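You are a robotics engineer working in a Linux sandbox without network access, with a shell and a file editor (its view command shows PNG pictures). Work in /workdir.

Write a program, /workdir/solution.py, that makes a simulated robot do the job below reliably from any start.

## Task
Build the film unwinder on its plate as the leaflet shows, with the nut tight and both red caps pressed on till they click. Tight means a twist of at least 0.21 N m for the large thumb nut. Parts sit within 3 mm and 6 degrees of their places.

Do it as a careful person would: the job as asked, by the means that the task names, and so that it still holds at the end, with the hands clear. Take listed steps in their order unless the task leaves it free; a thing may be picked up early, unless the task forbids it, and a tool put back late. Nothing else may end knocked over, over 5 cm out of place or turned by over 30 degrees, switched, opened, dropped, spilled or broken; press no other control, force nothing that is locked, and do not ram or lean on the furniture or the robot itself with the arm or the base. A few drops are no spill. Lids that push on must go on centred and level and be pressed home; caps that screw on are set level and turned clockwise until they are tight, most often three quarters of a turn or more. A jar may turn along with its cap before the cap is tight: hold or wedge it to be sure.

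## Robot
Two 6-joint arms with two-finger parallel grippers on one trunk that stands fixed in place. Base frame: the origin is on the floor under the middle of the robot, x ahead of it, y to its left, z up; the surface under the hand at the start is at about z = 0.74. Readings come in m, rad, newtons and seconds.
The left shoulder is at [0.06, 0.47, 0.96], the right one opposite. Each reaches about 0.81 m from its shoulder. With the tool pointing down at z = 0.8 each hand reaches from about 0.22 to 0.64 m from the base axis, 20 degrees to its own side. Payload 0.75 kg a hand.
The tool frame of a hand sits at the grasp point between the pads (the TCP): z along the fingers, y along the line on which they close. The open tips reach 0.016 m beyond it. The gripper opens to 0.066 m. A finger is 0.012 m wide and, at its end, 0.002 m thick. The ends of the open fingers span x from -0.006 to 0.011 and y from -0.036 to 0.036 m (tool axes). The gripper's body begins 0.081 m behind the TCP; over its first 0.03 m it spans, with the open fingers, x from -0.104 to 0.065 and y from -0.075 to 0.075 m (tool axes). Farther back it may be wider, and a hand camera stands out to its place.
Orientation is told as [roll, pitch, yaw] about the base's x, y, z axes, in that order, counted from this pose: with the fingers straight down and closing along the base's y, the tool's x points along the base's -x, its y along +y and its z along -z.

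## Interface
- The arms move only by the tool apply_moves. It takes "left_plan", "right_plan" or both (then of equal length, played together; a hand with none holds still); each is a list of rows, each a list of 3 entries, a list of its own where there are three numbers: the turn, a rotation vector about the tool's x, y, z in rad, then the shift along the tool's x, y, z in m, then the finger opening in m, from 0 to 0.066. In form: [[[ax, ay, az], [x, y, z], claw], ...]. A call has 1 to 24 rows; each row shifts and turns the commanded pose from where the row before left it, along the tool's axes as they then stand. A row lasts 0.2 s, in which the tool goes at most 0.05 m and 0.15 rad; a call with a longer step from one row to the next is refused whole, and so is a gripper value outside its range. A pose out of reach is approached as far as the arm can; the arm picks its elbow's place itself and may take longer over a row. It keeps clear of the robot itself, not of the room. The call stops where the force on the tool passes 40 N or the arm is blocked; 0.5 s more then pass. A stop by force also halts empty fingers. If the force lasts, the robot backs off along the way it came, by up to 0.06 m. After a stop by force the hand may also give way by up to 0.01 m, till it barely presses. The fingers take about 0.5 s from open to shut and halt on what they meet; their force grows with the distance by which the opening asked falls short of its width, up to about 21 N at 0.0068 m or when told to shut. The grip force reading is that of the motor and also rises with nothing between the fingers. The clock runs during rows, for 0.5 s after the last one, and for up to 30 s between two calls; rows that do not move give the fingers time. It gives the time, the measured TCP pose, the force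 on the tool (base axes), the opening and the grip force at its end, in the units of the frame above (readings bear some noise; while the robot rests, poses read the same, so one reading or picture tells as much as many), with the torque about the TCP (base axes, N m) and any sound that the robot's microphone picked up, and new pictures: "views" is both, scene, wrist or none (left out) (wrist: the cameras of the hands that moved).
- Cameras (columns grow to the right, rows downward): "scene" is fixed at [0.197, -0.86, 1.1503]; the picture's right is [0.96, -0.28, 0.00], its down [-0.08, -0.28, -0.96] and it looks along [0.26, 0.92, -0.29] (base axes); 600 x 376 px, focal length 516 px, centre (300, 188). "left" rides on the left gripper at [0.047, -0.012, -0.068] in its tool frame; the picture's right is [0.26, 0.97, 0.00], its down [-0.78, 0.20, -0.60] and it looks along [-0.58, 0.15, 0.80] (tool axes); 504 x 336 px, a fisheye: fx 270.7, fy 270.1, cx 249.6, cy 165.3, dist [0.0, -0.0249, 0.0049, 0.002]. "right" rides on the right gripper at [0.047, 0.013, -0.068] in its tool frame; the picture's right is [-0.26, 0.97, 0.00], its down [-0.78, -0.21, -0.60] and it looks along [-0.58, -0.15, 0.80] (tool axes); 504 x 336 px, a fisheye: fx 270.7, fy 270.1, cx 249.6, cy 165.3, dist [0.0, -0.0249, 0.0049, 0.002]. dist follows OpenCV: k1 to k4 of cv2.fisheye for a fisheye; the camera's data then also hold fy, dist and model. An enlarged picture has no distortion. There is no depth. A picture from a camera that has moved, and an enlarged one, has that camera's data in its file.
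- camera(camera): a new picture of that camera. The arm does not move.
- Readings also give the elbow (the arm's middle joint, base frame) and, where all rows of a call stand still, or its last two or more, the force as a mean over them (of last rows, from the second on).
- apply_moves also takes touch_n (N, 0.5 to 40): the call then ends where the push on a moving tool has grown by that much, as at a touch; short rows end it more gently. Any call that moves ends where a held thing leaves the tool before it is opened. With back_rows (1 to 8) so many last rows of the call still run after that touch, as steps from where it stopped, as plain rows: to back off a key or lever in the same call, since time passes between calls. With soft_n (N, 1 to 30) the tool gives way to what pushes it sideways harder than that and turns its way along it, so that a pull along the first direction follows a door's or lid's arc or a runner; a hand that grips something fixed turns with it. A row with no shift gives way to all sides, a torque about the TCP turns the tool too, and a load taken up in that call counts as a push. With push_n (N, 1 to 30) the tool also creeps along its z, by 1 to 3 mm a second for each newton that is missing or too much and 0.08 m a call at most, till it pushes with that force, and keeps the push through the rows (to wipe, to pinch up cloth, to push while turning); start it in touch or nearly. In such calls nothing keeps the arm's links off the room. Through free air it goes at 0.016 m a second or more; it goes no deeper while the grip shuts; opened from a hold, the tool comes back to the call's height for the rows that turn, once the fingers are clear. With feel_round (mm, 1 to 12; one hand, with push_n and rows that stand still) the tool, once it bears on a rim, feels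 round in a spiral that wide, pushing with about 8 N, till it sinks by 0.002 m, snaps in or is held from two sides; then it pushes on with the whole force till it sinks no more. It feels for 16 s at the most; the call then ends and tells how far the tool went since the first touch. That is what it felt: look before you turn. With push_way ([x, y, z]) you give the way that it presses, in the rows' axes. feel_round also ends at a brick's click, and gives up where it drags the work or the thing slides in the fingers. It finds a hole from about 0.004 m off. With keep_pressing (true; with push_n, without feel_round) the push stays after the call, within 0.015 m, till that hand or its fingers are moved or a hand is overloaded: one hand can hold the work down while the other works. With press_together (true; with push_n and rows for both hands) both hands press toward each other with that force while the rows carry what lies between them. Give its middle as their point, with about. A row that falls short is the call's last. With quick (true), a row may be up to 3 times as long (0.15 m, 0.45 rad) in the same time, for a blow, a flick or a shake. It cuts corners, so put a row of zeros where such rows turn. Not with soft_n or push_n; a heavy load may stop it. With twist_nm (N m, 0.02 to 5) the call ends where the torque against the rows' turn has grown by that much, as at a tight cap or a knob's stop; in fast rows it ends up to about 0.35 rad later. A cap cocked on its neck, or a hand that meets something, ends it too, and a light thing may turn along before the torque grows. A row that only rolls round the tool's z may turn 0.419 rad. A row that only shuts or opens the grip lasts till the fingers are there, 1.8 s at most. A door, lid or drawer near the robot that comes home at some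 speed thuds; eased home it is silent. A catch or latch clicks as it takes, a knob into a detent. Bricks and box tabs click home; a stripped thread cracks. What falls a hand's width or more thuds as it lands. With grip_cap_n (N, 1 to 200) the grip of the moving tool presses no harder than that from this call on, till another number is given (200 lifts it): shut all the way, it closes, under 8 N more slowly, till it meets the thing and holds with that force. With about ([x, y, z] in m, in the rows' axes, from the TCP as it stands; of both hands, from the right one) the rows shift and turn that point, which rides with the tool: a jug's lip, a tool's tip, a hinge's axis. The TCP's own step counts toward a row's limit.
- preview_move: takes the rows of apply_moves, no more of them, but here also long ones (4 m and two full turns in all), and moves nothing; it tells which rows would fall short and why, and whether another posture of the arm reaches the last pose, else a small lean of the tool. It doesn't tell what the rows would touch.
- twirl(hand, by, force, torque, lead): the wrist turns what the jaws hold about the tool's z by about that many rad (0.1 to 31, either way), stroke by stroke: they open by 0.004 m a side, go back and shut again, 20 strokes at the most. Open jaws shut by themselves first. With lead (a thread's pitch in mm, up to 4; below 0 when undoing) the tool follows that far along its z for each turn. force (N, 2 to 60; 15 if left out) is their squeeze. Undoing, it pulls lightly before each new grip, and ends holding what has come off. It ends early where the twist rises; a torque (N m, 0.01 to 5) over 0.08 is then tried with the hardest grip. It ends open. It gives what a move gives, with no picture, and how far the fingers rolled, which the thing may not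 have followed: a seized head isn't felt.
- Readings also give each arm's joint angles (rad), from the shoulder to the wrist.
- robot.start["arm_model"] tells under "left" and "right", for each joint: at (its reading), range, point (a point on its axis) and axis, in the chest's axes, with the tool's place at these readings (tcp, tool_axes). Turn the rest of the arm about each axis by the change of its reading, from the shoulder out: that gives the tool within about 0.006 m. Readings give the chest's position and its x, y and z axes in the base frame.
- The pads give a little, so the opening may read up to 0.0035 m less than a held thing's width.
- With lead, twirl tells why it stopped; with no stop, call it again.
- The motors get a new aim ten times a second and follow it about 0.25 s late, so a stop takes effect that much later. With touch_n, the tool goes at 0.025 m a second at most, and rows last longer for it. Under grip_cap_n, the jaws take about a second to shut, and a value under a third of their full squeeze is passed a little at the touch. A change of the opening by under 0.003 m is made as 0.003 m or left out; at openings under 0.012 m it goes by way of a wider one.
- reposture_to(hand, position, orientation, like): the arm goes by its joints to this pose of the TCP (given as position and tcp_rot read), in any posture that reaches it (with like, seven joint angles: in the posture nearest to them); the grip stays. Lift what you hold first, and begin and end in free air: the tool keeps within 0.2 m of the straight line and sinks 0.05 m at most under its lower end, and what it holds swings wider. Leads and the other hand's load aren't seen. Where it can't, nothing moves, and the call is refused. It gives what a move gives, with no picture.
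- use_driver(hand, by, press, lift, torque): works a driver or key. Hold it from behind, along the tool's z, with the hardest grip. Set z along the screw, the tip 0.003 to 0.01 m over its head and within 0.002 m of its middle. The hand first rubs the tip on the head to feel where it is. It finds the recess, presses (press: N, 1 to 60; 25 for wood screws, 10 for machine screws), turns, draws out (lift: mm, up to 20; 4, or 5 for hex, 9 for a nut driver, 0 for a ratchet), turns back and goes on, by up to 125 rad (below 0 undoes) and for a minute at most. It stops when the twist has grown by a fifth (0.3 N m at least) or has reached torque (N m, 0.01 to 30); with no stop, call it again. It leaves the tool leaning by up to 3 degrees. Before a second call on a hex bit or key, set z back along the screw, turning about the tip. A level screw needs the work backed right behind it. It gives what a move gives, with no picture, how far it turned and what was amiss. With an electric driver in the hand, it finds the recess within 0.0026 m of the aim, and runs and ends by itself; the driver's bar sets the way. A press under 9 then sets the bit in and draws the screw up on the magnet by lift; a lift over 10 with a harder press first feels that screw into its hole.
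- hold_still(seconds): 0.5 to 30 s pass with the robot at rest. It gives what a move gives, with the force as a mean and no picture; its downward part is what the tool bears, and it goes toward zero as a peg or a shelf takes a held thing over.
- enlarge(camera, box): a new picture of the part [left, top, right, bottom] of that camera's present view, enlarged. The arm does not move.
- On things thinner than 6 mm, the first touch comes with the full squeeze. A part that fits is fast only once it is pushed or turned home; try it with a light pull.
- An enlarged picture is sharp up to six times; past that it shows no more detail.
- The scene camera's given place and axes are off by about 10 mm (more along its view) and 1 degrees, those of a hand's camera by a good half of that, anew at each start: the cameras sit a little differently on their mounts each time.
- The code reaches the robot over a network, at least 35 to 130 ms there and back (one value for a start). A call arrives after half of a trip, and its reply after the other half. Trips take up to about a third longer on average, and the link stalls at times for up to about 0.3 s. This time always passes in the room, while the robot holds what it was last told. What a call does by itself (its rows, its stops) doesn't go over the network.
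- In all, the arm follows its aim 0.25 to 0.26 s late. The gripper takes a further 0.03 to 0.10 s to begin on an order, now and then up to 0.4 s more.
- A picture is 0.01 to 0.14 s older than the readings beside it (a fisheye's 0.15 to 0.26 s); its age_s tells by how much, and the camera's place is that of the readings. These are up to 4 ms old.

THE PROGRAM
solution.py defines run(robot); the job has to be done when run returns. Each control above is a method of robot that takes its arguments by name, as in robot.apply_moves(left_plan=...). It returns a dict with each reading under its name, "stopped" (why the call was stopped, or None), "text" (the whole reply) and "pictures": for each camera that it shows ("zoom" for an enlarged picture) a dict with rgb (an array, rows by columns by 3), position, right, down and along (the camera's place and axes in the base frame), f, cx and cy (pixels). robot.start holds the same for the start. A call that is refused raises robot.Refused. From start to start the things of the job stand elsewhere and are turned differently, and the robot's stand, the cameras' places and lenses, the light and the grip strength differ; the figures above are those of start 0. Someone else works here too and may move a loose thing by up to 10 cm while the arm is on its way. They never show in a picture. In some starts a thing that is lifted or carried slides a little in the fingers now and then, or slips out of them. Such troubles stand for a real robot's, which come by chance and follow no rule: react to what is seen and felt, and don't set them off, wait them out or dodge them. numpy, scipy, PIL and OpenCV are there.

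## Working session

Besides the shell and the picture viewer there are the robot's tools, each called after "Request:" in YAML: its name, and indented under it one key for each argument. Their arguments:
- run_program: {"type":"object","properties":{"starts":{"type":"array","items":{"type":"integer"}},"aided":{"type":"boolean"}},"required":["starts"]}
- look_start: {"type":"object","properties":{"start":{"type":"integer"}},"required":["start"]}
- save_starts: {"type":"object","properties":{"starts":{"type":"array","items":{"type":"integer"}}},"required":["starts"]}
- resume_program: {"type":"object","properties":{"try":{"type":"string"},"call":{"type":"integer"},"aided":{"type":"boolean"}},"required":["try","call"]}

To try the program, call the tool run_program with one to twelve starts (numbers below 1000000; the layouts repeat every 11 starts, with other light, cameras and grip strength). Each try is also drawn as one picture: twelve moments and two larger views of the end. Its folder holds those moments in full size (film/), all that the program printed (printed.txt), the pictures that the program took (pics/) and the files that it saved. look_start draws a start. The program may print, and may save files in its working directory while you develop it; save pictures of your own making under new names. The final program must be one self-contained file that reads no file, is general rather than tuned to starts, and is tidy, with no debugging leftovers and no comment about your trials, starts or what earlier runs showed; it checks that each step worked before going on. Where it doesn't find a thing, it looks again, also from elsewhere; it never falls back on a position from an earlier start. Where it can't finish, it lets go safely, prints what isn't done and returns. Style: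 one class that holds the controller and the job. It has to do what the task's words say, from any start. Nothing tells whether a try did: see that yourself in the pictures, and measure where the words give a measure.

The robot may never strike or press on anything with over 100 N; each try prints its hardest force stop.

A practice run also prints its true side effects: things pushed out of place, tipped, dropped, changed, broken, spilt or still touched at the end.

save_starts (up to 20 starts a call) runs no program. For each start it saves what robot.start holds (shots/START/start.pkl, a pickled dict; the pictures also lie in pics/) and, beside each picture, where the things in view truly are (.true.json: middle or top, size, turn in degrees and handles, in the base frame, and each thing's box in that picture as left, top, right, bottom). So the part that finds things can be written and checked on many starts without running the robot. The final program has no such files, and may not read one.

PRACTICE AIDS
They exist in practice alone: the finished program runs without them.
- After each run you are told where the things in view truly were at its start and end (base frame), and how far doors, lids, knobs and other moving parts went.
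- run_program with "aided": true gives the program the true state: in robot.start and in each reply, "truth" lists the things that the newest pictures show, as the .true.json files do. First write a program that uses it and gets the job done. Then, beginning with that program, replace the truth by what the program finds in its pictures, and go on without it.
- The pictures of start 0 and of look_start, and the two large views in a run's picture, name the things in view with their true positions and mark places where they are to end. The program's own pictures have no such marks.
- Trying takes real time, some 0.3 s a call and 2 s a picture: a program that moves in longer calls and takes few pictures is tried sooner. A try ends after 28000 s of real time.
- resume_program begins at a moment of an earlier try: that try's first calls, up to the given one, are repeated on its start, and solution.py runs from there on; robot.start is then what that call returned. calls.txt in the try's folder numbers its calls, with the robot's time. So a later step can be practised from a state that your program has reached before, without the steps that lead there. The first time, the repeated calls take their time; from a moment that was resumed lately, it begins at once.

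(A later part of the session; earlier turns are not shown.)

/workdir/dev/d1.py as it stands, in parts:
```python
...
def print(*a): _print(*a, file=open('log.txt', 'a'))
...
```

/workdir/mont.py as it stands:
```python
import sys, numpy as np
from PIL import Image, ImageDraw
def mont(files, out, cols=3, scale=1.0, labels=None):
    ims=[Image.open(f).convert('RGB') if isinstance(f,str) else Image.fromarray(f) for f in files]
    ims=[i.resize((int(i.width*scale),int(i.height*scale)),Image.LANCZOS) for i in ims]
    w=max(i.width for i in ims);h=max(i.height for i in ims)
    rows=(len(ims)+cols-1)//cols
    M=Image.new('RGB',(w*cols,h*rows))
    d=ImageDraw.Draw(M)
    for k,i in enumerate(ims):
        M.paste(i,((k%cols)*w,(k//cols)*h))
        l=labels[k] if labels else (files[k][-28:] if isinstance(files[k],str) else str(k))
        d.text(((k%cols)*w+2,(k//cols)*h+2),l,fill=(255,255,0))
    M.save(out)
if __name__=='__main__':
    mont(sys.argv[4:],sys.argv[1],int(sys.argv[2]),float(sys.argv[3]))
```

```bash
cd /workdir && cat src/c_edges.py src/d_maps.py
```

```text
# ------------------------------------------------------------------------------------ fitting models to edges

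def project(view, points):
    local = carried(inverse(view.camera), points)
    return local[..., :2] / np.maximum(local[..., 2:], 1e-4) * view.focal + view.centre


def sample(image, pixels, outside=0):
    grid = np.float32(pixels - 0.5)
    return cv2.remap(image, grid[..., 0], grid[..., 1], cv2.INTER_LINEAR, borderValue=outside)


def brightness(colour):
    return (colour[..., 0] + colour[..., 1] + colour[..., 2]) / 3


def blueness(colour):
    return (colour[..., 2] - colour[..., 0]) / (brightness(colour) + 20)


def tinted(colours, tints):
    """Which colours lie in one of the boxes."""
    hue, saturation, value = np.moveaxis(cv2.cvtColor(np.float32(colours) / 255, cv2.COLOR_RGB2HSV), 2, 0)
    hue = (hue + 60) % 360 - 60
    return np.any([(box[0] <= hue) & (hue <= box[1]) & (box[2] <= saturation) & (saturation <= box[3])
                   & (box[4] <= value) & (value <= box[5] + 0.01) for box in tints], axis=0)


def line_edge(start, end, outward, count, test):
    """An edge is its sample points, their tangents, their outward sides and a test of the colours across it."""
    start, end = np.asarray(start, float), np.asarray(end, float)
    points = start + (end - start) * (np.arange(count)[:, None] + 0.5) / count
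    return points, np.tile(unit(end - start), (count, 1)), np.tile(np.asarray(outward, float), (count, 1)), test


def arc_edge(middle, radius, count, test, first=0.0, last=2 * np.pi):
    angles = first + (last - first) * (np.arange(count) + 0.5) / count
    outward = np.c_[np.cos(angles), np.sin(angles), np.zeros(count)]
    return np.asarray(middle) + radius * outward, np.cross(UP, outward), outward, test


def facing_arc(middle, radius, eye):
    """First and last angle of the side of an upright cylinder that faces the eye."""
    towards = eye[:2] - np.asarray(middle)[:2]
    half = np.arccos(min(radius / max(np.linalg.norm(towards), 1e-9), 1.0))
    return bearing(towards) - half, bearing(towards) + half


def flank_edges(middle, radius, low, high, eye, count, test):
    """The two outlines of an upright cylinder."""
    first, last = facing_arc(middle, radius, eye)
    edges = []
    for angle in (first, last) if last - first > 1 else ():
        outward = np.array([np.cos(angle), np.sin(angle), 0])
        foot = np.r_[middle[:2], 0] + radius * outward
        edges.append(line_edge(foot + low * UP, foot + high * UP, outward, count, test))
    return edges


def plate_edges(eye, black_side, bare=True):
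    """The plate's outline and marks, and the posts' flanks while they are bare."""
    def outline(inner, outer):
        return (blueness(inner) < 0.22) & (brightness(inner) > 50) & (blueness(outer) > blueness(inner) + 0.22)

    def darker(inner, outer):
        return (brightness(inner) < 0.8 * brightness(outer)) & (np.abs(blueness(outer)) < 0.22)

    def lighter(inner, outer):
        ratio = brightness(outer) / (brightness(inner) + 1)
        return (ratio < 0.96) & (ratio > 0.5) & (np.abs(blueness(outer)) < 0.22)

    edges = []
    for axis, sign in ((0, -1), (0, 1), (1, -1), (1, 1)):
        outward, along = sign * np.eye(3)[axis], PLATE_HALF[1 - axis] * np.eye(3)[1 - axis]
        bevel = 1.7 * MM if eye @ outward > PLATE_HALF[axis] else 0.55 * MM
        middle = outward * PLATE_HALF[axis] - bevel * UP
        edges.append(line_edge(middle - along, middle + along, outward, 36 - 12 * axis, outline))
    if black_side is not None:
        for side, at in enumerate(POSTS_AT):
            edges.append(arc_edge((*at, 0), MARK_RADIUS, 36, darker if side == black_side else lighter))
            if bare:
                edges += flank_edges(at, 3.95 * MM, 3 * MM, 42 * MM, eye, 8, darker)
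        if bare:
            edges += flank_edges(SPINDLE_AT, 5.95 * MM, 3 * MM, 47 * MM, eye, 14, darker)
    return edges


def finger_edges(opening):
    def outline(inner, outer):
        return (brightness(inner) < 80) & (brightness(outer) > brightness(inner) + 25)

    edges, length = [], 28 * MM
    for side in (-1, 1):
        back, front = (np.array([x, side * opening / 2, TIP_Z]) for x in TIP_X)
        corner = front + (0, side * TIP_THICKNESS, 0)
        edges += [line_edge(back + (MM, 0, 0), front - (MM, 0, 0), (0, -0.3 * side, 1), 10, outline),
                  line_edge(back, back + length * np.array([-SPREAD_BACK, side * SPREAD_IN, -1]),
                            (-0.3, -side, 0), 20, outline),
                  line_edge(corner, corner + length * np.array([SPREAD_FRONT, side * SPREAD_OUT, -1]),
                            (1, 0.3 * side, 0.5), 20, outline)]
    return edges


def part_edges(kind, eye, strict):
    """A part's outline and bore; unless strict, also the edges that lie between two of its own faces."""
    def outline(inner, outer):
        return tinted(inner, kind.tints) & ~(strict & tinted(outer, kind.tints))

    def bore(inner, outer):
        return tinted(outer, CARD if kind is ROLL else kind.tints) & (
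            ~tinted(inner, kind.tints + CARD) | (brightness(inner) < (0.8 if strict else 1.0) * brightness(outer)))

    def core(inner, outer):
        return tinted(inner, CARD) & ~tinted(outer, CARD)

    edges = [arc_edge((0, 0, height), radius, 48, core) for radius, height in kind.rims]
    if kind.bore and eye[2] > kind.height:
        edges.append(arc_edge((0, 0, kind.height), kind.bore, 32, bore))
    for radius, low, high in kind.solid:
        first, last = facing_arc((0, 0), radius, eye)
        if kind.smooth and high - low > MM and low == 0:
            edges += [arc_edge((0, 0, high), radius, 32, outline, last, first + 2 * np.pi),
                      arc_edge((0, 0, low), radius, 24, outline, first, last)]
            if high - low > 5 * MM:
                edges += flank_edges((0, 0), radius, low + MM, high - MM, eye, int(2 + (high - low) / (3 * MM)), outline)
                edges += [] if strict else [arc_edge((0, 0, high), radius, 24, outline, first, last)]
        elif not strict or not kind.smooth:
            edges.append(arc_edge((0, 0, high), radius, 40, outline))
    shown = [~behind_part(kind, eye, points, -0.3 * MM) for points, *_ in edges]
    return [(points[keep], tangents[keep], outward[keep], test)
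            for (points, tangents, outward, test), keep in zip(edges, shown) if keep.any()]


def behind_part(kind, eye, points, margin, bore=0):
    """Which points a part hides from the eye, all in the part's frame; with bore, not those seen in its mouth."""
    hidden = np.any([behind_cylinder(eye, points, radius + margin, low - margin, high + margin)
                     for radius, low, high in kind.solid], axis=0)
    return hidden & ~behind_cylinder(eye, points, bore - margin, kind.height - MM, kind.height) if bore else hidden


def behind_fingers(view, points, margin=0.7 * MM):
    """Which points the camera's own fingers hide."""
    shape = points.shape[:-1]
    to_tool = inverse(view.tool)
    eye = carried(to_tool, view.camera[:3, 3])
    rays = carried(to_tool, points.reshape(-1, 3)) - eye
    hidden = np.zeros(len(rays), bool)
    for side in (-1, 1):
        half = view.opening / 2
        faces = np.array([(0, 0, 1, TIP_Z), (0, 0, -1, 0.085),
                          (1, 0, SPREAD_FRONT, TIP_X[1] + SPREAD_FRONT * TIP_Z),
                          (-1, 0, SPREAD_BACK, SPREAD_BACK * TIP_Z - TIP_X[0]),
                          (0, side, SPREAD_OUT, half + TIP_THICKNESS + SPREAD_OUT * TIP_Z),
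                          (0, -side, -SPREAD_IN, -half - SPREAD_IN * TIP_Z)])
        closing = rays @ faces[:, :3].T
        crossing = (faces[:, 3] + margin - faces[:, :3] @ eye) / np.where(closing == 0, 1e-12, closing)
        enter = np.where(closing < 0, crossing, 0).max(axis=1)
        hidden |= enter < np.minimum(np.where(closing >= 0, crossing, 1).min(axis=1), 1)
    return hidden.reshape(shape)


def behind_cylinder(eye, points, radius, low, high):
    """Which points an upright cylinder about the origin hides from the eye."""
    rays = points - eye
    square = np.maximum((rays[..., :2] ** 2).sum(axis=-1), 1e-12)
    nearest = -(rays[..., :2] @ eye[:2]) / square
    inside = nearest ** 2 - (eye[:2] @ eye[:2] - radius ** 2) / square
    half = np.sqrt(np.maximum(inside, 0))
    rise = np.where(rays[..., 2] == 0, 1e-12, rays[..., 2])
    levels = np.array([(low - eye[2]) / rise, (high - eye[2]) / rise])
    enter = np.maximum(np.maximum(nearest - half, levels.min(axis=0)), 0)
    return (inside > 0) & (enter < np.minimum(np.minimum(nearest + half, levels.max(axis=0)), 1))


def match_edges(view, frame, edges, span, hidden):
    """Searches across each visible sample of the edges, span pixels either way, for the edge in the picture."""
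    matches, offsets = [], np.arange(-span, span + 1)
    for local, tangents, outward, test in edges:
        points = carried(frame, local)
        pixels = project(view, points)
        normals = unit(project(view, carried(frame, local + 1e-4 * tangents)) - pixels)[:, ::-1] * (1, -1)
        outwards = project(view, carried(frame, local + 1e-4 * outward)) - pixels
        normals *= np.where((normals * outwards).sum(axis=1) < 0, -1, 1)[:, None]
        visible = (pixels > 4).all(axis=1) & (pixels < np.array(view.image.shape[1::-1]) - 4).all(axis=1)
        visible &= ~hidden(points)
        if not visible.any():
            continue
        local, pixels, normals = local[visible], pixels[visible], normals[visible]
        probes = pixels[:, None] + normals[:, None] * np.arange(-span - 3, span + 4)[:, None]
        colours = sample(view.image, np.clip(probes, 0.5, np.array(view.image.shape[1::-1]) - 0.5))
        contrast = np.linalg.norm(colours[:, 2:] - colours[:, :-2], axis=2)
        before, here, after = contrast[:, 1:-3], contrast[:, 2:-2], contrast[:, 3:-1]
        merit = here * ((here >= before) & (here >= after) & test(colours[:, :-6], colours[:, 6:]))
        merit *= np.exp(-0.5 * (offsets / (0.8 * span)) ** 2)
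        best = (np.arange(len(local)), merit.argmax(axis=1))
        fraction = 0.5 * (before - after)[best] / np.minimum((before + after - 2 * here)[best], -1e-6)
        matches.append((local, pixels + normals * (offsets[best[1]] + fraction)[:, None], normals, merit[best] > 4))
    if not matches:
        return np.zeros((0, 3)), np.zeros((0, 2)), np.zeros((0, 2)), np.zeros(0, bool)
    return [np.concatenate(column) for column in zip(*matches)]


def fit_model(view, edges_for, guess, spread, spans, hidden):
    """Moves a rigid model from its guessed frame onto the picture's edges, coarse to fine.

    Gives the frame, what the picture tells of it (inverse covariance), and how many and what share of the
    visible samples lie on an edge.
    """
    frame, prior = guess, np.diag(1 / np.square(spread))
    fit = SimpleNamespace(frame=guess, information=np.zeros((6, 6)), count=0, share=0.0)
    for span in spans:
        eye = carried(inverse(frame), view.camera[:3, 3])
        local, pixels, normals, found = match_edges(view, frame, edges_for(eye), span, hidden)
        if found.sum() < 8:
            return SimpleNamespace(frame=guess, information=np.zeros((6, 6)), count=0, share=0.0)
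        local, pixels, normals = local[found], pixels[found], normals[found]
        for scale in np.maximum(span / np.array([2, 3, 5, 7, 7]), 0.5):
            misses, matrix = slope(lambda step: ((project(view, carried(nudged(frame, step), local)) - pixels)
                                                 * normals).sum(axis=1), np.zeros(6))
            weighted = matrix.T / (scale ** 2 + misses ** 2) / 4
            fit.information = weighted @ matrix
            frame = nudged(frame, np.linalg.solve(fit.information + prior,
                                                  prior @ gap(guess, frame) - weighted @ misses))
        fit.frame, fit.count = frame, int((np.abs(misses) < max(1.2, view.focal / 500)).sum())
        fit.share = fit.count / len(found)
    return fit



def fit_part(view, kind, guess, spread, span, hidden):
    """Fits a part that may lie up to span, in metres, from where it is guessed to be."""
    pixels = span * view.focal / np.linalg.norm(guess[:3, 3] - view.camera[:3, 3])
    spans = [int(each) for each in pixels * 0.5 ** np.array([0, 0, 1, 2, 3, 4]) if each > 5] + [5]
    rough = fit_model(view, lambda eye: part_edges(kind, eye, True), guess, spread, spans, hidden)
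    return fit_model(view, lambda eye: part_edges(kind, eye, False), rough.frame, spread, (4, 3), hidden)

# ------------------------------------------------------------------------------------------ finding things

def bench_map(view, area, height, cell):
    """The picture laid flat on a level plane: colours, and where the picture shows that plane at all."""
    xs, ys = np.arange(area[0], area[1], cell), np.arange(area[2], area[3], cell)
    points = np.dstack([*np.meshgrid(xs, ys, indexing="ij"), np.full((len(xs), len(ys)), height)])
    pixels = project(view, points)
    seen = (pixels > 1).all(axis=2) & (pixels < np.array(view.image.shape[1::-1]) - 1).all(axis=2)
    seen[seen] = ~behind_fingers(view, points[seen], 3 * MM)
    return sample(view.image, np.clip(pixels, -9, 9999)), seen


def mean_under(kernel, mask, seen):
    """Mean of a mask under a kernel at every cell, and the share of the kernel that is seen there."""
    kernel = np.float32(kernel) / kernel.sum()
    share = cv2.filter2D(np.float32(seen), -1, kernel, borderType=cv2.BORDER_CONSTANT)
    total = cv2.filter2D(np.float32(mask * seen), -1, kernel, borderType=cv2.BORDER_CONSTANT)
    return total / np.maximum(share, 1e-3), share


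def find_plate(view, area, cell=4 * MM):
    """Best place for a grey rectangle of the plate's size on the blue bench: score and frame."""
    colours, seen = bench_map(view, area, TABLE + PLATE_THICKNESS, cell)
    grey = (np.abs(blueness(colours)) < 0.22) & (brightness(colours) > 60)
    bench = blueness(colours) > 0.3
    xs, ys = np.meshgrid(*[np.arange(-35, 36) * cell] * 2, indexing="ij")
    best = (0.0, None)
    for heading in np.radians(np.arange(-90, 90, 5)):
        beyond = np.maximum(np.abs(xs * np.cos(heading) + ys * np.sin(heading)) - PLATE_HALF[0],
                            np.abs(ys * np.cos(heading) - xs * np.sin(heading)) - PLATE_HALF[1])
        inner, share = mean_under(beyond < 0, grey, seen)
        outer, _ = mean_under((beyond > 0) & (beyond < 20 * MM), bench, seen)
        score = inner * outer * np.minimum(share / 0.8, 1)
        i, j = np.unravel_index(score.argmax(), score.shape)
        if score[i, j] > best[0]:
            best = (score[i, j], pose((area[0] + i * cell, area[2] + j * cell, TABLE + PLATE_THICKNESS),
                                      rotation(heading * UP)))
    return best


def find_black_mark(view, plate):
    """The plate's frame turned so that the posts lie at its -y end, and which of them has the black mark."""
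    choices = []
    for frame in (plate, plate @ pose(axes=rotation(np.pi * UP))):
        for side, at in enumerate(POSTS_AT):
            ring = carried(frame, arc_edge((*at, 0), 0.65 * MARK_RADIUS, 24, None)[0])
            shown = ring[~behind_fingers(view, ring, 4 * MM)]
            if len(shown) > 12:
                choices.append((np.median(brightness(sample(view.image, project(view, shown)[None]))), frame, side))
    choices.sort(key=lambda choice: choice[0])
    if len(choices) < 3 or choices[0][0] > 0.65 * choices[1][0]:
        return None, None
    return choices[0][1:]



def outline_scores(kind, stance, eye, colours, seen):
    """How well a part that stands at each cell of a map explains the colours in and around its outline."""
    reach = int((kind.radius + 2 * kind.height + 8 * MM) / CELL)
    steps = np.arange(-reach, reach + 1) * CELL
    to_part = inverse(stance)
    cells = carried(to_part, np.dstack([*np.meshgrid(steps, steps, indexing="ij"), np.zeros((len(steps),) * 2)]))
    eye = carried(to_part, eye)
    inside = behind_part(kind, eye, cells, -1 * MM, kind.bore)
    around = behind_part(kind, eye, cells, 7 * MM) & ~behind_part(kind, eye, cells, 2 * MM)
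    own = tinted(colours, kind.tints)
    inner, share = mean_under(inside, own, seen)
    outer, _ = mean_under(around, np.where(tinted(colours, BENCH), 1, np.where(own, 0, 0.4)), seen)
    return inner * outer ** 2 * np.minimum(share / 0.5, 1)


def find_parts(views, kind, area, stance=np.eye(4)):
    """Frames in which the views show a part on the bench, with their scores, best first.

    The stance is the part's frame as it rests on a level plane at the origin.
    """
    least, pad = 0.4 * (kind.radius ** 2 - kind.bore ** 2) / CELL ** 2, int((kind.radius + kind.height) / CELL) + 8
    sharp = broad = weights = 0
    for view in views:
        colours, seen = bench_map(view, area, TABLE, CELL)
        scores = np.zeros(seen.shape, np.float32)
        _, _, blobs, middles = cv2.connectedComponentsWithStats(np.uint8(tinted(colours, kind.tints) & seen))
        for (left, top, wide, high, size), (j, i) in zip(blobs[1:], middles[1:]):
            if size > least:
                window = np.s_[max(top - pad, 0):top + high + pad, max(left - pad, 0):left + wide + pad]
                eye = view.camera[:3, 3] - (area[0] + i * CELL, area[2] + j * CELL, TABLE)
                scores[window] = np.maximum(scores[window],
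                                            outline_scores(kind, stance, eye, colours[window], seen[window]))
        weight = np.clip(2 * cv2.blur(np.float32(seen), (pad, pad)) - 1, 0, 1) ** 2
        sharp, weights = sharp + weight * scores, weights + weight
        broad = broad + weight * cv2.dilate(scores, np.ones((7, 7)))
    scores = broad / np.maximum(weights, 0.1)
    merit = scores + 0.5 * sharp / np.maximum(weights, 0.1)
    peaks = np.argwhere((merit >= cv2.dilate(merit, np.ones((15, 15)))) & (scores > 0.25))
    found = [(scores[i, j], pose((area[0] + i * CELL, area[2] + j * CELL, TABLE)) @ stance) for i, j in peaks]
    return sorted(found, key=lambda each: -each[0])
```

```bash
cd /workdir && cat src/e_ctrl.py dev/d1.py dev/t_find.py
```

```text
class UnwinderBuilder:
    """The controller of both arms and the job that they do."""

    def __init__(self, robot):
        self.robot = robot
        self.reading = robot.start
        self.arms = {hand: self.make_arm(hand) for hand in HANDS}
        self.sounds = []
        self.plate = None
        self.black_side = None
        self.sightings = []
        self.setup()

    # ------------------------------------------------------------------------------------------- readings

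    def make_arm(self, hand):
        start = self.robot.start
        model = start["arm_model"][hand]
        chest = pose(start["chest position"], np.array(start["chest axes"]).T)
        arm = SimpleNamespace(hand=hand, rest=np.array(model["at"])[JOINTS], limits=np.array(model["range"])[JOINTS])
        arm.points = carried(chest, np.array(model["point"])[JOINTS])
        arm.axes = unit(np.array(model["axis"])[JOINTS] @ chest[:3, :3].T)
        arm.rest_tool = chest @ pose(model["tcp"], self.squared(np.array(model["tool_axes"]).T))
        arm.shoulder = arm.points[SHOULDER]
        arm.calibration = np.zeros(len(CALIBRATION_SPREAD))
        arm.mount = inverse(self.read_tool(arm)) @ self.read_camera(start["pictures"][hand])
        arm.angles = arm.rest
        self.read_joints(arm)
        arm.aim, arm.way, arm.opening = arm.angles.copy(), np.zeros(6), FULL_OPENING
        arm.calibrated, arm.load = False, None
        return arm

    @staticmethod
    def squared(axes):
        left, _, right = np.linalg.svd(axes)
        return left @ right

    def read_tool(self, arm):
        roll, pitch, yaw = self.reading[arm.hand + "_tcp_rot"]
        axes = rotation([0, 0, yaw]) @ rotation([0, pitch, 0]) @ rotation([roll, 0, 0]) @ DOWNWARD
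        return pose(self.reading[arm.hand + "_position"], axes)

    def read_camera(self, picture):
        axes = np.array([picture["right"], picture["down"], picture["along"]]).T
        return pose(picture["position"], self.squared(axes))

    def read_joints(self, arm):
        """The joint angles, from the pose reading, which is finer than their own."""
        coarse = np.array(self.reading[arm.hand + "_joint angles"])[JOINTS]
        arm.angles = solve_joints(lambda angles: forward(arm, angles), self.read_tool(arm), coarse)

    def width(self, arm):
        return self.reading[arm.hand + "_opening"]

    def tool(self, arm):
        """Where the tool truly is."""
        return deflected(arm, arm.angles, arm.calibration)[0]

    def joints_for(self, arm, goal, near):
        return solve_joints(lambda angles: deflected(arm, angles, arm.calibration), goal, near)

    # --------------------------------------------------------------------------------------------- motion

    def send(self, arm, aims, opening=None):
        """Commands a series of joint aims, one row each unless a step is too long. False if the arm stopped."""
        if opening is not None:
            arm.opening = float(np.clip(opening, 0, FULL_OPENING))
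        rows, last = [], forward(arm, arm.aim)[0]
        for aim in aims:
            goal = forward(arm, aim)[0]
            step = gap(goal, last)
            only_roll = np.abs(aim - arm.aim)[:5].max() < 1e-9
            count = int(max(np.linalg.norm(step[:3]) / 0.049, np.linalg.norm(step[3:]) / (0.3 if only_roll else 0.148)))
            for _ in range(count + 1):
                part = step / (count + 1)
                rows.append([(part[3:] @ last[:3, :3]).tolist(), (part[:3] @ last[:3, :3]).tolist(), arm.opening])
                last = nudged(last, part)
            arm.aim, last = aim, goal
        for first in range(0, len(rows), 24):
            self.reading = self.robot.apply_moves(**{arm.hand + "_plan": rows[first:first + 24]})
            self.hear()
            for each in self.arms.values():
                self.read_joints(each)
            if self.reading["stopped"]:
                arm.aim, arm.way = arm.angles.copy(), np.zeros(6)
                return False
        return True

    def hear(self):
        pass

    def wait(self, seconds):
        self.reading = self.robot.hold_still(seconds=seconds)
        for each in self.arms.values():
            self.read_joints(each)

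    def follow(self, arm, path, opening=None, lead_limits=None):
        """Takes the joints along a path of angles; where one turns round, its aim jumps across its dead band."""
        aims, aim, last = [], arm.aim, arm.angles
        for angles in path:
            way = np.where(np.abs(angles - last) > 4e-4, np.sign(angles - last), arm.way)
            aim = aim + angles - last + PLAY * (way - arm.way)
            if lead_limits is not None:
                aim = np.clip(aim, angles + lead_limits[0], angles + lead_limits[1])
            aims.append(np.clip(aim, np.maximum(arm.limits[:, 0], [-9, -9, 0.5, -9, -9, -9]), arm.limits[:, 1]))
            arm.way, last = way, angles
        return self.send(arm, aims, opening)

    def within_reach(self, arm, goal):
        """The goal, drawn in towards the shoulder as far as the arm's length demands."""
        wrist = carried(goal, (0, 0, -WRIST_TO_TCP)) - arm.shoulder
        excess = np.linalg.norm(wrist[:2]) - np.sqrt(LONGEST_REACH ** 2 - wrist[2] ** 2)
        return nudged(goal, np.r_[-max(excess, 0) * unit(wrist[:2]), 0, 0, 0, 0])

    def glide(self, arm, goals, pace=0.035, opening=None):
        """Moves the tool through the goals on straight lines, at most pace a row, easing in and out."""
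        path, tool, angles = [], self.tool(arm), arm.angles
        for goal in goals:
            step = gap(goal, tool)
            count = int(max(np.linalg.norm(step[:3]) / pace, np.linalg.norm(step[3:]) / 0.12) * 1.2) + 1
            for share in np.arange(1, count + 1) / count:
                eased = share - 0.2 * np.sin(2 * np.pi * share) / (2 * np.pi)
                angles = self.joints_for(arm, self.within_reach(arm, nudged(tool, step * eased)), angles)
                path.append(angles)
            tool = goal
        return self.follow(arm, path, opening)

    def miss(self, arm, goal, point):
        """How far a point of the tool, and the tool's axes, are from where the goal puts them."""
        return gap(goal @ pose(point), self.tool(arm) @ pose(point))

    def correct(self, arm, miss, point, lead_limits=None):
        """One small step that takes out a miss, above all its sideways part, sparing joints a turn round."""
        tool, axes, points = deflected(arm, arm.angles, arm.calibration)
        weights = 1 / np.array([0.2 * MM, 0.2 * MM, 1.0 * MM, 0.006, 0.006, 0.02])
        matrix = jacobian(axes, points, carried(tool, point)) * weights[:, None]
        free = np.ones(6, bool)
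        for _ in range(3):
            step = np.zeros(6)
            step[free] = np.linalg.solve(matrix[:, free].T @ matrix[:, free] + 400 * np.eye(free.sum()),
                                         matrix[:, free].T @ (miss * weights))
            futile = (step * arm.way < 0) & (np.abs(step) < 0.3 * PLAY)
            if not futile.any():
                break
            free &= ~futile
        return self.follow(arm, [arm.angles + step], lead_limits=lead_limits)

    def trim(self, arm, miss, point):
        """Takes out a small sideways miss with the wrist, which has the least friction."""
        tool, axes, points = deflected(arm, arm.angles, arm.calibration)
        shares = np.array([0.1, 0, 0, 1, 1, 0])
        matrix = jacobian(axes, points, carried(tool, point))[:2] * shares
        step = shares * (matrix.T @ np.linalg.solve(matrix @ matrix.T + 1e-5 * np.eye(2), miss[:2]))
        step[(step * arm.way < 0) & (np.abs(step) < 0.3 * PLAY)] = 0
        return self.follow(arm, [arm.angles + step])

    def settle(self, arm, goal, point, sideways=0.4 * MM, above=1.0 * MM, below=3.0 * MM, tries=14):
        """Closes in on a goal, if possible from above, until a point of the tool is within the tolerances."""
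        for _ in range(tries):
            miss = self.miss(arm, goal, point)
            off, level = np.linalg.norm(miss[:2]), -above < miss[2] < below
            if not level or off > 2.5 * MM or np.linalg.norm(miss[3:5]) > 0.025:
                miss[2] = 0 if level else miss[2] + (0.5 * above if miss[2] < 0 else 0)
                self.correct(arm, 0.8 * miss, point)
            elif off > sideways:
                self.trim(arm, 0.8 * miss, point)
            else:
                return True
        return False

    def set_opening(self, arm, opening):
        self.send(arm, [arm.aim] * 2, opening)

    # ---------------------------------------------------------------------------------- pictures, calibration

    def look(self, arm, box):
        """An enlarged picture by the arm's camera, with the camera's true place."""
        self.wait(0.5)
        picture = self.robot.enlarge(camera=arm.hand, box=[int(value) for value in box])["pictures"]["zoom"]
        read = self.read_camera(picture) @ inverse(arm.mount)
        view = SimpleNamespace(arm=arm, image=cv2.GaussianBlur(np.float32(picture["rgb"]), (0, 0), 0.8),
                               focal=picture["f"], centre=np.array([picture["cx"], picture["cy"]]),
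                               angles=solve_joints(lambda angles: forward(arm, angles), read, arm.angles),
                               opening=self.width(arm))
        return self.locate(view)

    @staticmethod
    def true_mount(arm, calibration):
        return nudged(arm.mount, calibration[11:])

    def locate(self, view):
        view.tool = deflected(view.arm, view.angles, view.arm.calibration)[0]
        view.camera = view.tool @ self.true_mount(view.arm, view.arm.calibration)
        return view

    def note_sighting(self, view, fit, of_plate):
        """Keeps a fit as evidence for the calibration."""
        turn = np.kron(np.eye(2), (np.eye(4) if of_plate else view.tool)[:3, :3])
        covariance = np.linalg.inv(turn.T @ fit.information @ turn + np.eye(6))
        floor = np.diag(np.square([0.2 * MM] * 3 + [0.001] * 3)) * (1 if of_plate else 4)
        self.sightings.append(SimpleNamespace(
            arm=view.arm, angles=view.angles, of_plate=of_plate, seen=inverse(view.camera) @ fit.frame,
            weight=np.linalg.cholesky(np.linalg.inv(covariance + floor)).T))

    def sight_fingers(self, view):
        known = any(each.arm is view.arm and not each.of_plate for each in self.sightings)
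        fit = fit_model(view, lambda eye: finger_edges(view.opening), view.tool, [0.007] * 3 + [0.007] * 3,
                        (8, 4, 3) if known else (60, 40, 20, 10, 5, 3), lambda points: np.zeros(len(points), bool))
        if fit.share > 0.5:
            self.note_sighting(view, fit, False)
            self.calibrate()
            self.locate(view)
        return fit.share > 0.5

    def sight_plate(self, view, guess, spans):
        fit = fit_model(view, lambda eye: plate_edges(eye, self.black_side, self.bare), guess,
                        [0.02] * 3 + [0.06] * 3, spans, lambda points: self.hidden(view, points))
        good = fit.share > 0.5 and fit.count > 50
        if good:
            self.note_sighting(view, fit, True)
            self.calibrate()
            self.locate(view)
        return good

    def calibrate(self):
        """Fits the plate's place and both arms' unknowns to all sightings so far."""
        size = len(CALIBRATION_SPREAD)
        for _ in range(3):
            plate = np.eye(4) if self.plate is None else self.plate
            unknowns = np.concatenate([np.zeros(4)] + [arm.calibration for arm in self.arms.values()])
            unknowns[2] = 0 if self.plate is None else plate[2, 3] - TABLE - PLATE_THICKNESS
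            normal = np.diag(1 / np.square(np.r_[1, 1, 0.005, 1, CALIBRATION_SPREAD, CALIBRATION_SPREAD]))
            pull = -normal @ unknowns
            for each in self.sightings:
                columns = np.r_[:4, 4 + size * HANDS.index(each.arm.hand) + np.arange(size)]
                miss, matrix = self.sighting_miss(each, plate)
                miss, matrix = each.weight @ miss, each.weight @ matrix
                trust = 1 / (1 + miss @ miss / 30)
                normal[np.ix_(columns, columns)] += trust * matrix.T @ matrix
                pull[columns] -= trust * matrix.T @ miss
            step = np.linalg.solve(normal, pull)
            if self.plate is not None:
                self.plate = nudged(plate, np.r_[step[:3], 0, 0, step[3]])
            for arm, change in zip(self.arms.values(), step[4:].reshape(2, size)):
                arm.calibration = arm.calibration + change

    def sighting_miss(self, sighting, plate):
        """By how much a sighting disagrees with the calibration, and how that changes with the unknowns."""
        arm = sighting.arm
        mount = self.true_mount(arm, arm.calibration)
        tool, axes, points = deflected(arm, sighting.angles, arm.calibration)
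        base = tool if sighting.of_plate else np.eye(4)
        camera = base @ mount
        seen = camera @ sighting.seen
        matrix = np.zeros((6, 4 + len(CALIBRATION_SPREAD)))
        matrix[:3, -6:-3] = base[:3, :3]
        matrix[:, -3:] = jacobian(base[:3, :3].T, camera[:3, 3], seen[:3, 3])
        if not sighting.of_plate:
            return gap(seen, np.eye(4)), matrix
        levers = -np.cross(axes, carried(tool, (0, 0, -0.1)) - points)[:, 2]
        matrix[[0, 1, 2, 5], [0, 1, 2, 3]] = -1
        matrix[:, 4:10] = jacobian(axes, points, seen[:3, 3])
        matrix[:, 10:15] = matrix[:, 5:10] * levers[1:]
        return gap(seen, plate), matrix

    def setup(self):
        self.bare = True
    def hidden(self, view, points):
        return behind_fingers(view, points)

import pickle, time
np.set_printoptions(linewidth=200, suppress=True, precision=2)
LOG = []
_send = UnwinderBuilder.send
def send(self, arm, aims, opening=None):
    ok = _send(self, arm, aims, opening)
    LOG.append((arm.hand, self.reading['clock'], arm.aim.copy(), arm.angles.copy(), np.r_[self.reading[arm.hand + '_wrist_force'], self.reading[arm.hand + '_moment']], len(aims)))
    return ok
UnwinderBuilder.send = send
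_print = print
def print(*a): _print(*a, file=open('log.txt', 'a'))
def run(robot):
    b = UnwinderBuilder(robot); views = []
    def look(arm, box, tag):
        v = b.look(arm, box); v.tag = tag; views.append(v); return v
    truth = {}
    try:
        area = (0.17, 0.72, -0.5, 0.4)
        for arm, s in zip(b.arms.values(), (1, -1)):
            b.glide(arm, [pose((0.37, s * 0.15 - 0.05, 1.04), tool_axes(-s * 0.1, 0.12))])
        for arm in b.arms.values():
            v = look(arm, (70, 0, 430, 200), 'survey')
            print('fingers', b.sight_fingers(v), arm.calibration[11:] * 1e3)
            t = time.time(); score, guess = find_plate(v, area); print('plate', score, guess[:3, 3], time.time() - t)
            if score > 0.5:
                fit = fit_model(v, lambda eye: plate_edges(eye, None), guess, [0.02] * 3 + [0.06] * 3, (16, 8, 4), lambda p: behind_fingers(v, p))
                fr, side = find_black_mark(v, fit.frame); print(fit.share, side)
                if fr is not None:
                    if b.plate is None: b.plate, b.black_side = pose(np.r_[fr[:2, 3], .748], rotation(UP * bearing(fr[:3, 0]))), side
                    print(b.sight_plate(v, fr, (8, 4, 3)), b.plate[:3, 3] * 1e3)
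        for arm, s in zip(b.arms.values(), (1, -1)):
            other = b.arms[HANDS[s > 0]]
            b.glide(other, [pose((0.27, -s * 0.33, 1.0), tool_axes(s * 0.3, 0))])
            az = bearing(b.plate[:3, 3] - arm.shoulder)
            for dh, lean, z, op in ((0, 0.0, .95, .066), (.5, .3, .9, .05), (0, .5, .88, .04), (-.5, .15, .92, .066), (0, .2, .87, .055)):
                R = tool_axes(az + dh, lean); d = unit(R @ (-.22, 0, 1)); eye = b.plate[:3, 3] - d * (z + .06 - .748) / -d[2]
                g = holding(arm.mount[:3, 3], R, eye); g[2, 3] = z
                b.glide(arm, [g], opening=op)
                v = look(arm, (85, 0, 415, 240), 'cal'); b.sight_fingers(v)
                fit = fit_model(v, lambda eye: plate_edges(eye, b.black_side), b.plate, [0.02] * 3 + [0.06] * 3, (40, 20, 10, 5, 3), lambda p: behind_fingers(v, p))
                print(arm.hand, 'pred err', gap(fit.frame, b.plate) * 1e3, round(fit.share, 2), fit.count, b.sight_plate(v, fit.frame, (3,)), 'lead', (arm.aim - arm.angles) * 1e3, b.miss(arm, b.within_reach(arm, g), (0, 0, 0))[:3] * 1e3)
            print(arm.calibration * 1e3, b.plate[:3, 3] * 1e3)
            for t in robot.start['truth']:
                if not any(k in t['name'] for k in ('washer', 'hub', 'film', 'disc', 'roller', 'nut', 'cap')): continue
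                P = np.array(t['centre'])
                if min(b.arms.values(), key=lambda a: np.linalg.norm(P - a.shoulder)) is not arm: continue
                lean = np.arcsin(np.clip((np.linalg.norm((P - arm.shoulder)[:2]) - .575) / .2, 0, .55))
                g = holding(np.array([.002, 0, .016]), tool_axes(bearing(P - arm.shoulder), lean), (P[0], P[1], max(.74 + t['size'][2] + .04, .81)))
                b.glide(arm, [raised(b.tool(arm), .9 - b.tool(arm)[2, 3]), raised(g, .9 - g[2, 3]), g], opening=.066)
                n0 = b.reading['clock']; ok = b.settle(arm, g, (0, 0, .016)); print(t['name'], 'settle', ok, round(b.reading['clock'] - n0, 1), b.miss(arm, g, (0, 0, .016)) * 1e3, 'lead', (arm.aim - arm.angles) * 1e3)
                cam = b.tool(arm) @ b.true_mount(arm, arm.calibration); l = carried(inverse(cam), P); th = np.arctan2(np.hypot(*l[:2]), l[2]); uv = 270 * th * unit(l[:2]) + (250, 165); w = 270 * (t['size'][0] / 2 + .022) / np.linalg.norm(l)
                v = look(arm, np.clip([uv[0] - w, uv[1] - w, uv[0] + w, uv[1] + w], 0, [504, 336] * 2), t['name']); v.truth = t
            b.glide(arm, [raised(b.tool(arm), .95 - b.tool(arm)[2, 3])])
    finally:
        for v in views: b.locate(v); v.image = np.uint8(v.image + .5)
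        pickle.dump((views, b.plate, b.sightings, robot.start['truth']), open('views.pkl', 'wb')); pickle.dump((LOG, b.arms), open('log.pkl', 'wb'))
import sys; sys.path.insert(0,'/workdir')
import pickle, numpy as np, cv2, glob, time
from lib import *
from mont import mont
np.set_printoptions(linewidth=200,suppress=True,precision=1)
K={'brake washer':WASHER,'roll hub':HUB,'guard film roll':ROLL,'clamp disc':DISC,'large thumb nut':NUT,'white guide roller':WHITE_ROLLER,'black guide roller':BLACK_ROLLER,'red end cap':CAP}
for f in sorted(glob.glob('runs/00[89]_*/views.pkl')):
  views,plate,s,truth=pickle.load(open(f,'rb'))
  if plate is None: continue
  vs=[v for v in views if v.tag in('survey','cal')]
  if 'start15' in f: vs=vs[:2]
  for v in vs: v.image=np.float32(v.image)
  t=time.time(); o=[]
  for n,k in K.items():
    c=find_parts(vs,k,(.17,.72,-.45,.35)); T=[np.array(t['centre'][:2]) for t in truth if t['name']==n]
    c=[(s,p[:3,3]) for s,p in c]; c=[(s,p) for s,p in c if (np.abs(carried(inverse(plate),p)[:2])>PLATE_HALF).any()]
    o.append(k.name.split()[-1]+':'+','.join(('*' if min(np.linalg.norm(p[:2]-x) for x in T)<.02 else '')+f'{s:.2f}' for s,p in c[:3]))
  print(f[5:16],' '.join(o),round(time.time()-t,1))
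```

View /workdir/start0/pics/000_scene.png

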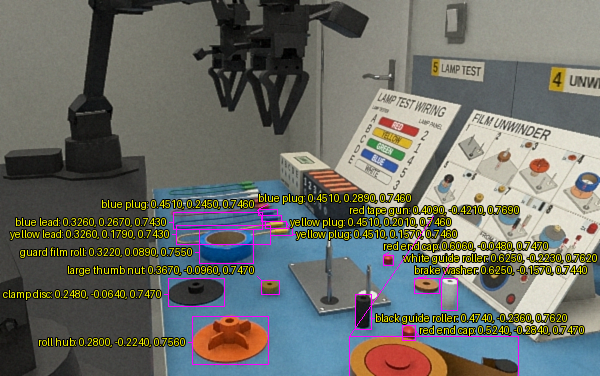

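```bash
cd /workdir && ls runs v | head -120; cat runs/008_start11/printed.txt 2>/dev/null | head -30; python3 - <<'E'
import pickle,glob
v,p,s,t=pickle.load(open(sorted(glob.glob('runs/008_*/views.pkl'))[0],'rb'))
for x in t: print(x)
E
cat mont.py; nproc
```

```text
runs:
002_start0
003_start0
004_start0
004_start11
005_start0
005_start11
006_start0
007_start0
008_start0
008_start3
009_start12
009_start13
009_start15
009_start16
009_start17
009_start18
009_start19
009_start20
009_start21
010_start15
011_start0

v:
a.png
all.png
b.png
col.png
dims.png
dz.png
fin.png
h17.png
h18.png
h19.png
h20.png
h21.png
h22.png
h23.png
h24.png
h9.png
hover.png
surv.png
{'name': 'brake washer', 'centre': [0.625, -0.157, 0.744], 'size': [0.04, 0.04, 0.008], 'yaw': 161.0, 'tilt': 0, 'foot_top_z': [0.74, 0.748]}
{'name': 'roll hub', 'centre': [0.28, -0.224, 0.756], 'size': [0.104, 0.104, 0.032], 'yaw': -105.0, 'tilt': 0, 'foot_top_z': [0.74, 0.772]}
{'name': 'guard film roll', 'centre': [0.322, 0.089, 0.755], 'size': [0.104, 0.104, 0.03], 'yaw': -88.0, 'tilt': 0, 'foot_top_z': [0.74, 0.77]}
{'name': 'clamp disc', 'centre': [0.248, -0.064, 0.747], 'size': [0.092, 0.092, 0.015], 'yaw': -46.0, 'tilt': 0, 'foot_top_z': [0.74, 0.755]}
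{'name': 'black guide roller', 'centre': [0.474, -0.236, 0.762], 'size': [0.022, 0.022, 0.044], 'yaw': -136.0, 'tilt': 0, 'foot_top_z': [0.74, 0.784]}
{'name': 'white guide roller', 'centre': [0.625, -0.223, 0.762], 'size': [0.022, 0.022, 0.044], 'yaw': -103.0, 'tilt': 0, 'foot_top_z': [0.74, 0.784]}
{'name': 'large thumb nut', 'centre': [0.367, -0.096, 0.747], 'size': [0.03, 0.03, 0.014], 'yaw': 87.0, 'tilt': 0, 'foot_top_z': [0.74, 0.754]}
{'name': 'red end cap', 'centre': [0.524, -0.284, 0.747], 'size': [0.018, 0.018, 0.015], 'yaw': -118.0, 'tilt': 0, 'foot_top_z': [0.74, 0.755]}
{'name': 'red end cap', 'centre': [0.606, -0.048, 0.747], 'size': [0.018, 0.018, 0.015], 'yaw': -147.0, 'tilt': 0, 'foot_top_z': [0.74, 0.755]}
{'name': 'yellow lead', 'centre': [0.326, 0.179, 0.743], 'corners': [[0.238, 0.192, 0.742], [0.239, 0.161, 0.742], [0.429, 0.157, 0.746], [0.429, 0.201, 0.746]], 'top_z': 0.746}
{'name': 'yellow plug', 'centre': [0.451, 0.157, 0.746], 'size': [0.012, 0.012, 0.048], 'yaw': 90.0, 'tilt': 90, 'foot_top_z': [0.74, 0.752]}
{'name': 'yellow plug', 'centre': [0.451, 0.201, 0.746], 'size': [0.012, 0.012, 0.048], 'yaw': 90.0, 'tilt': 90, 'foot_top_z': [0.74, 0.752]}
{'name': 'blue lead', 'centre': [0.326, 0.267, 0.743], 'corners': [[0.238, 0.286, 0.742], [0.241, 0.251, 0.742], [0.429, 0.245, 0.746], [0.429, 0.289, 0.746]], 'top_z': 0.746}
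{'name': 'red tape gun', 'centre': [0.409, -0.421, 0.769], 'size': [0.307, 0.125, 0.058], 'yaw': 10.0, 'tilt': 0, 'foot_top_z': [0.74, 0.798], 'handles': [[0.32, -0.454, 0.769]]}
{'name': 'blue plug', 'centre': [0.451, 0.245, 0.746], 'size': [0.012, 0.012, 0.048], 'yaw': 90.0, 'tilt': 90, 'foot_top_z': [0.74, 0.752]}
{'name': 'blue plug', 'centre': [0.451, 0.289, 0.746], 'size': [0.012, 0.012, 0.048], 'yaw': 90.0, 'tilt': 90, 'foot_top_z': [0.74, 0.752]}
import sys, numpy as np
from PIL import Image, ImageDraw
def mont(files, out, cols=3, scale=1.0, labels=None):
    ims=[Image.open(f).convert('RGB') if isinstance(f,str) else Image.fromarray(f) for f in files]
    ims=[i.resize((int(i.width*scale),int(i.height*scale)),Image.LANCZOS) for i in ims]
    w=max(i.width for i in ims);h=max(i.height for i in ims)
    rows=(len(ims)+cols-1)//cols
    M=Image.new('RGB',(w*cols,h*rows))
    d=ImageDraw.Draw(M)
    for k,i in enumerate(ims):
        M.paste(i,((k%cols)*w,(k//cols)*h))
        l=labels[k] if labels else (files[k][-28:] if isinstance(files[k],str) else str(k))
        d.text(((k%cols)*w+2,(k//cols)*h+2),l,fill=(255,255,0))
    M.save(out)
if __name__=='__main__':
    mont(sys.argv[4:],sys.argv[1],int(sys.argv[2]),float(sys.argv[3]))
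2
```

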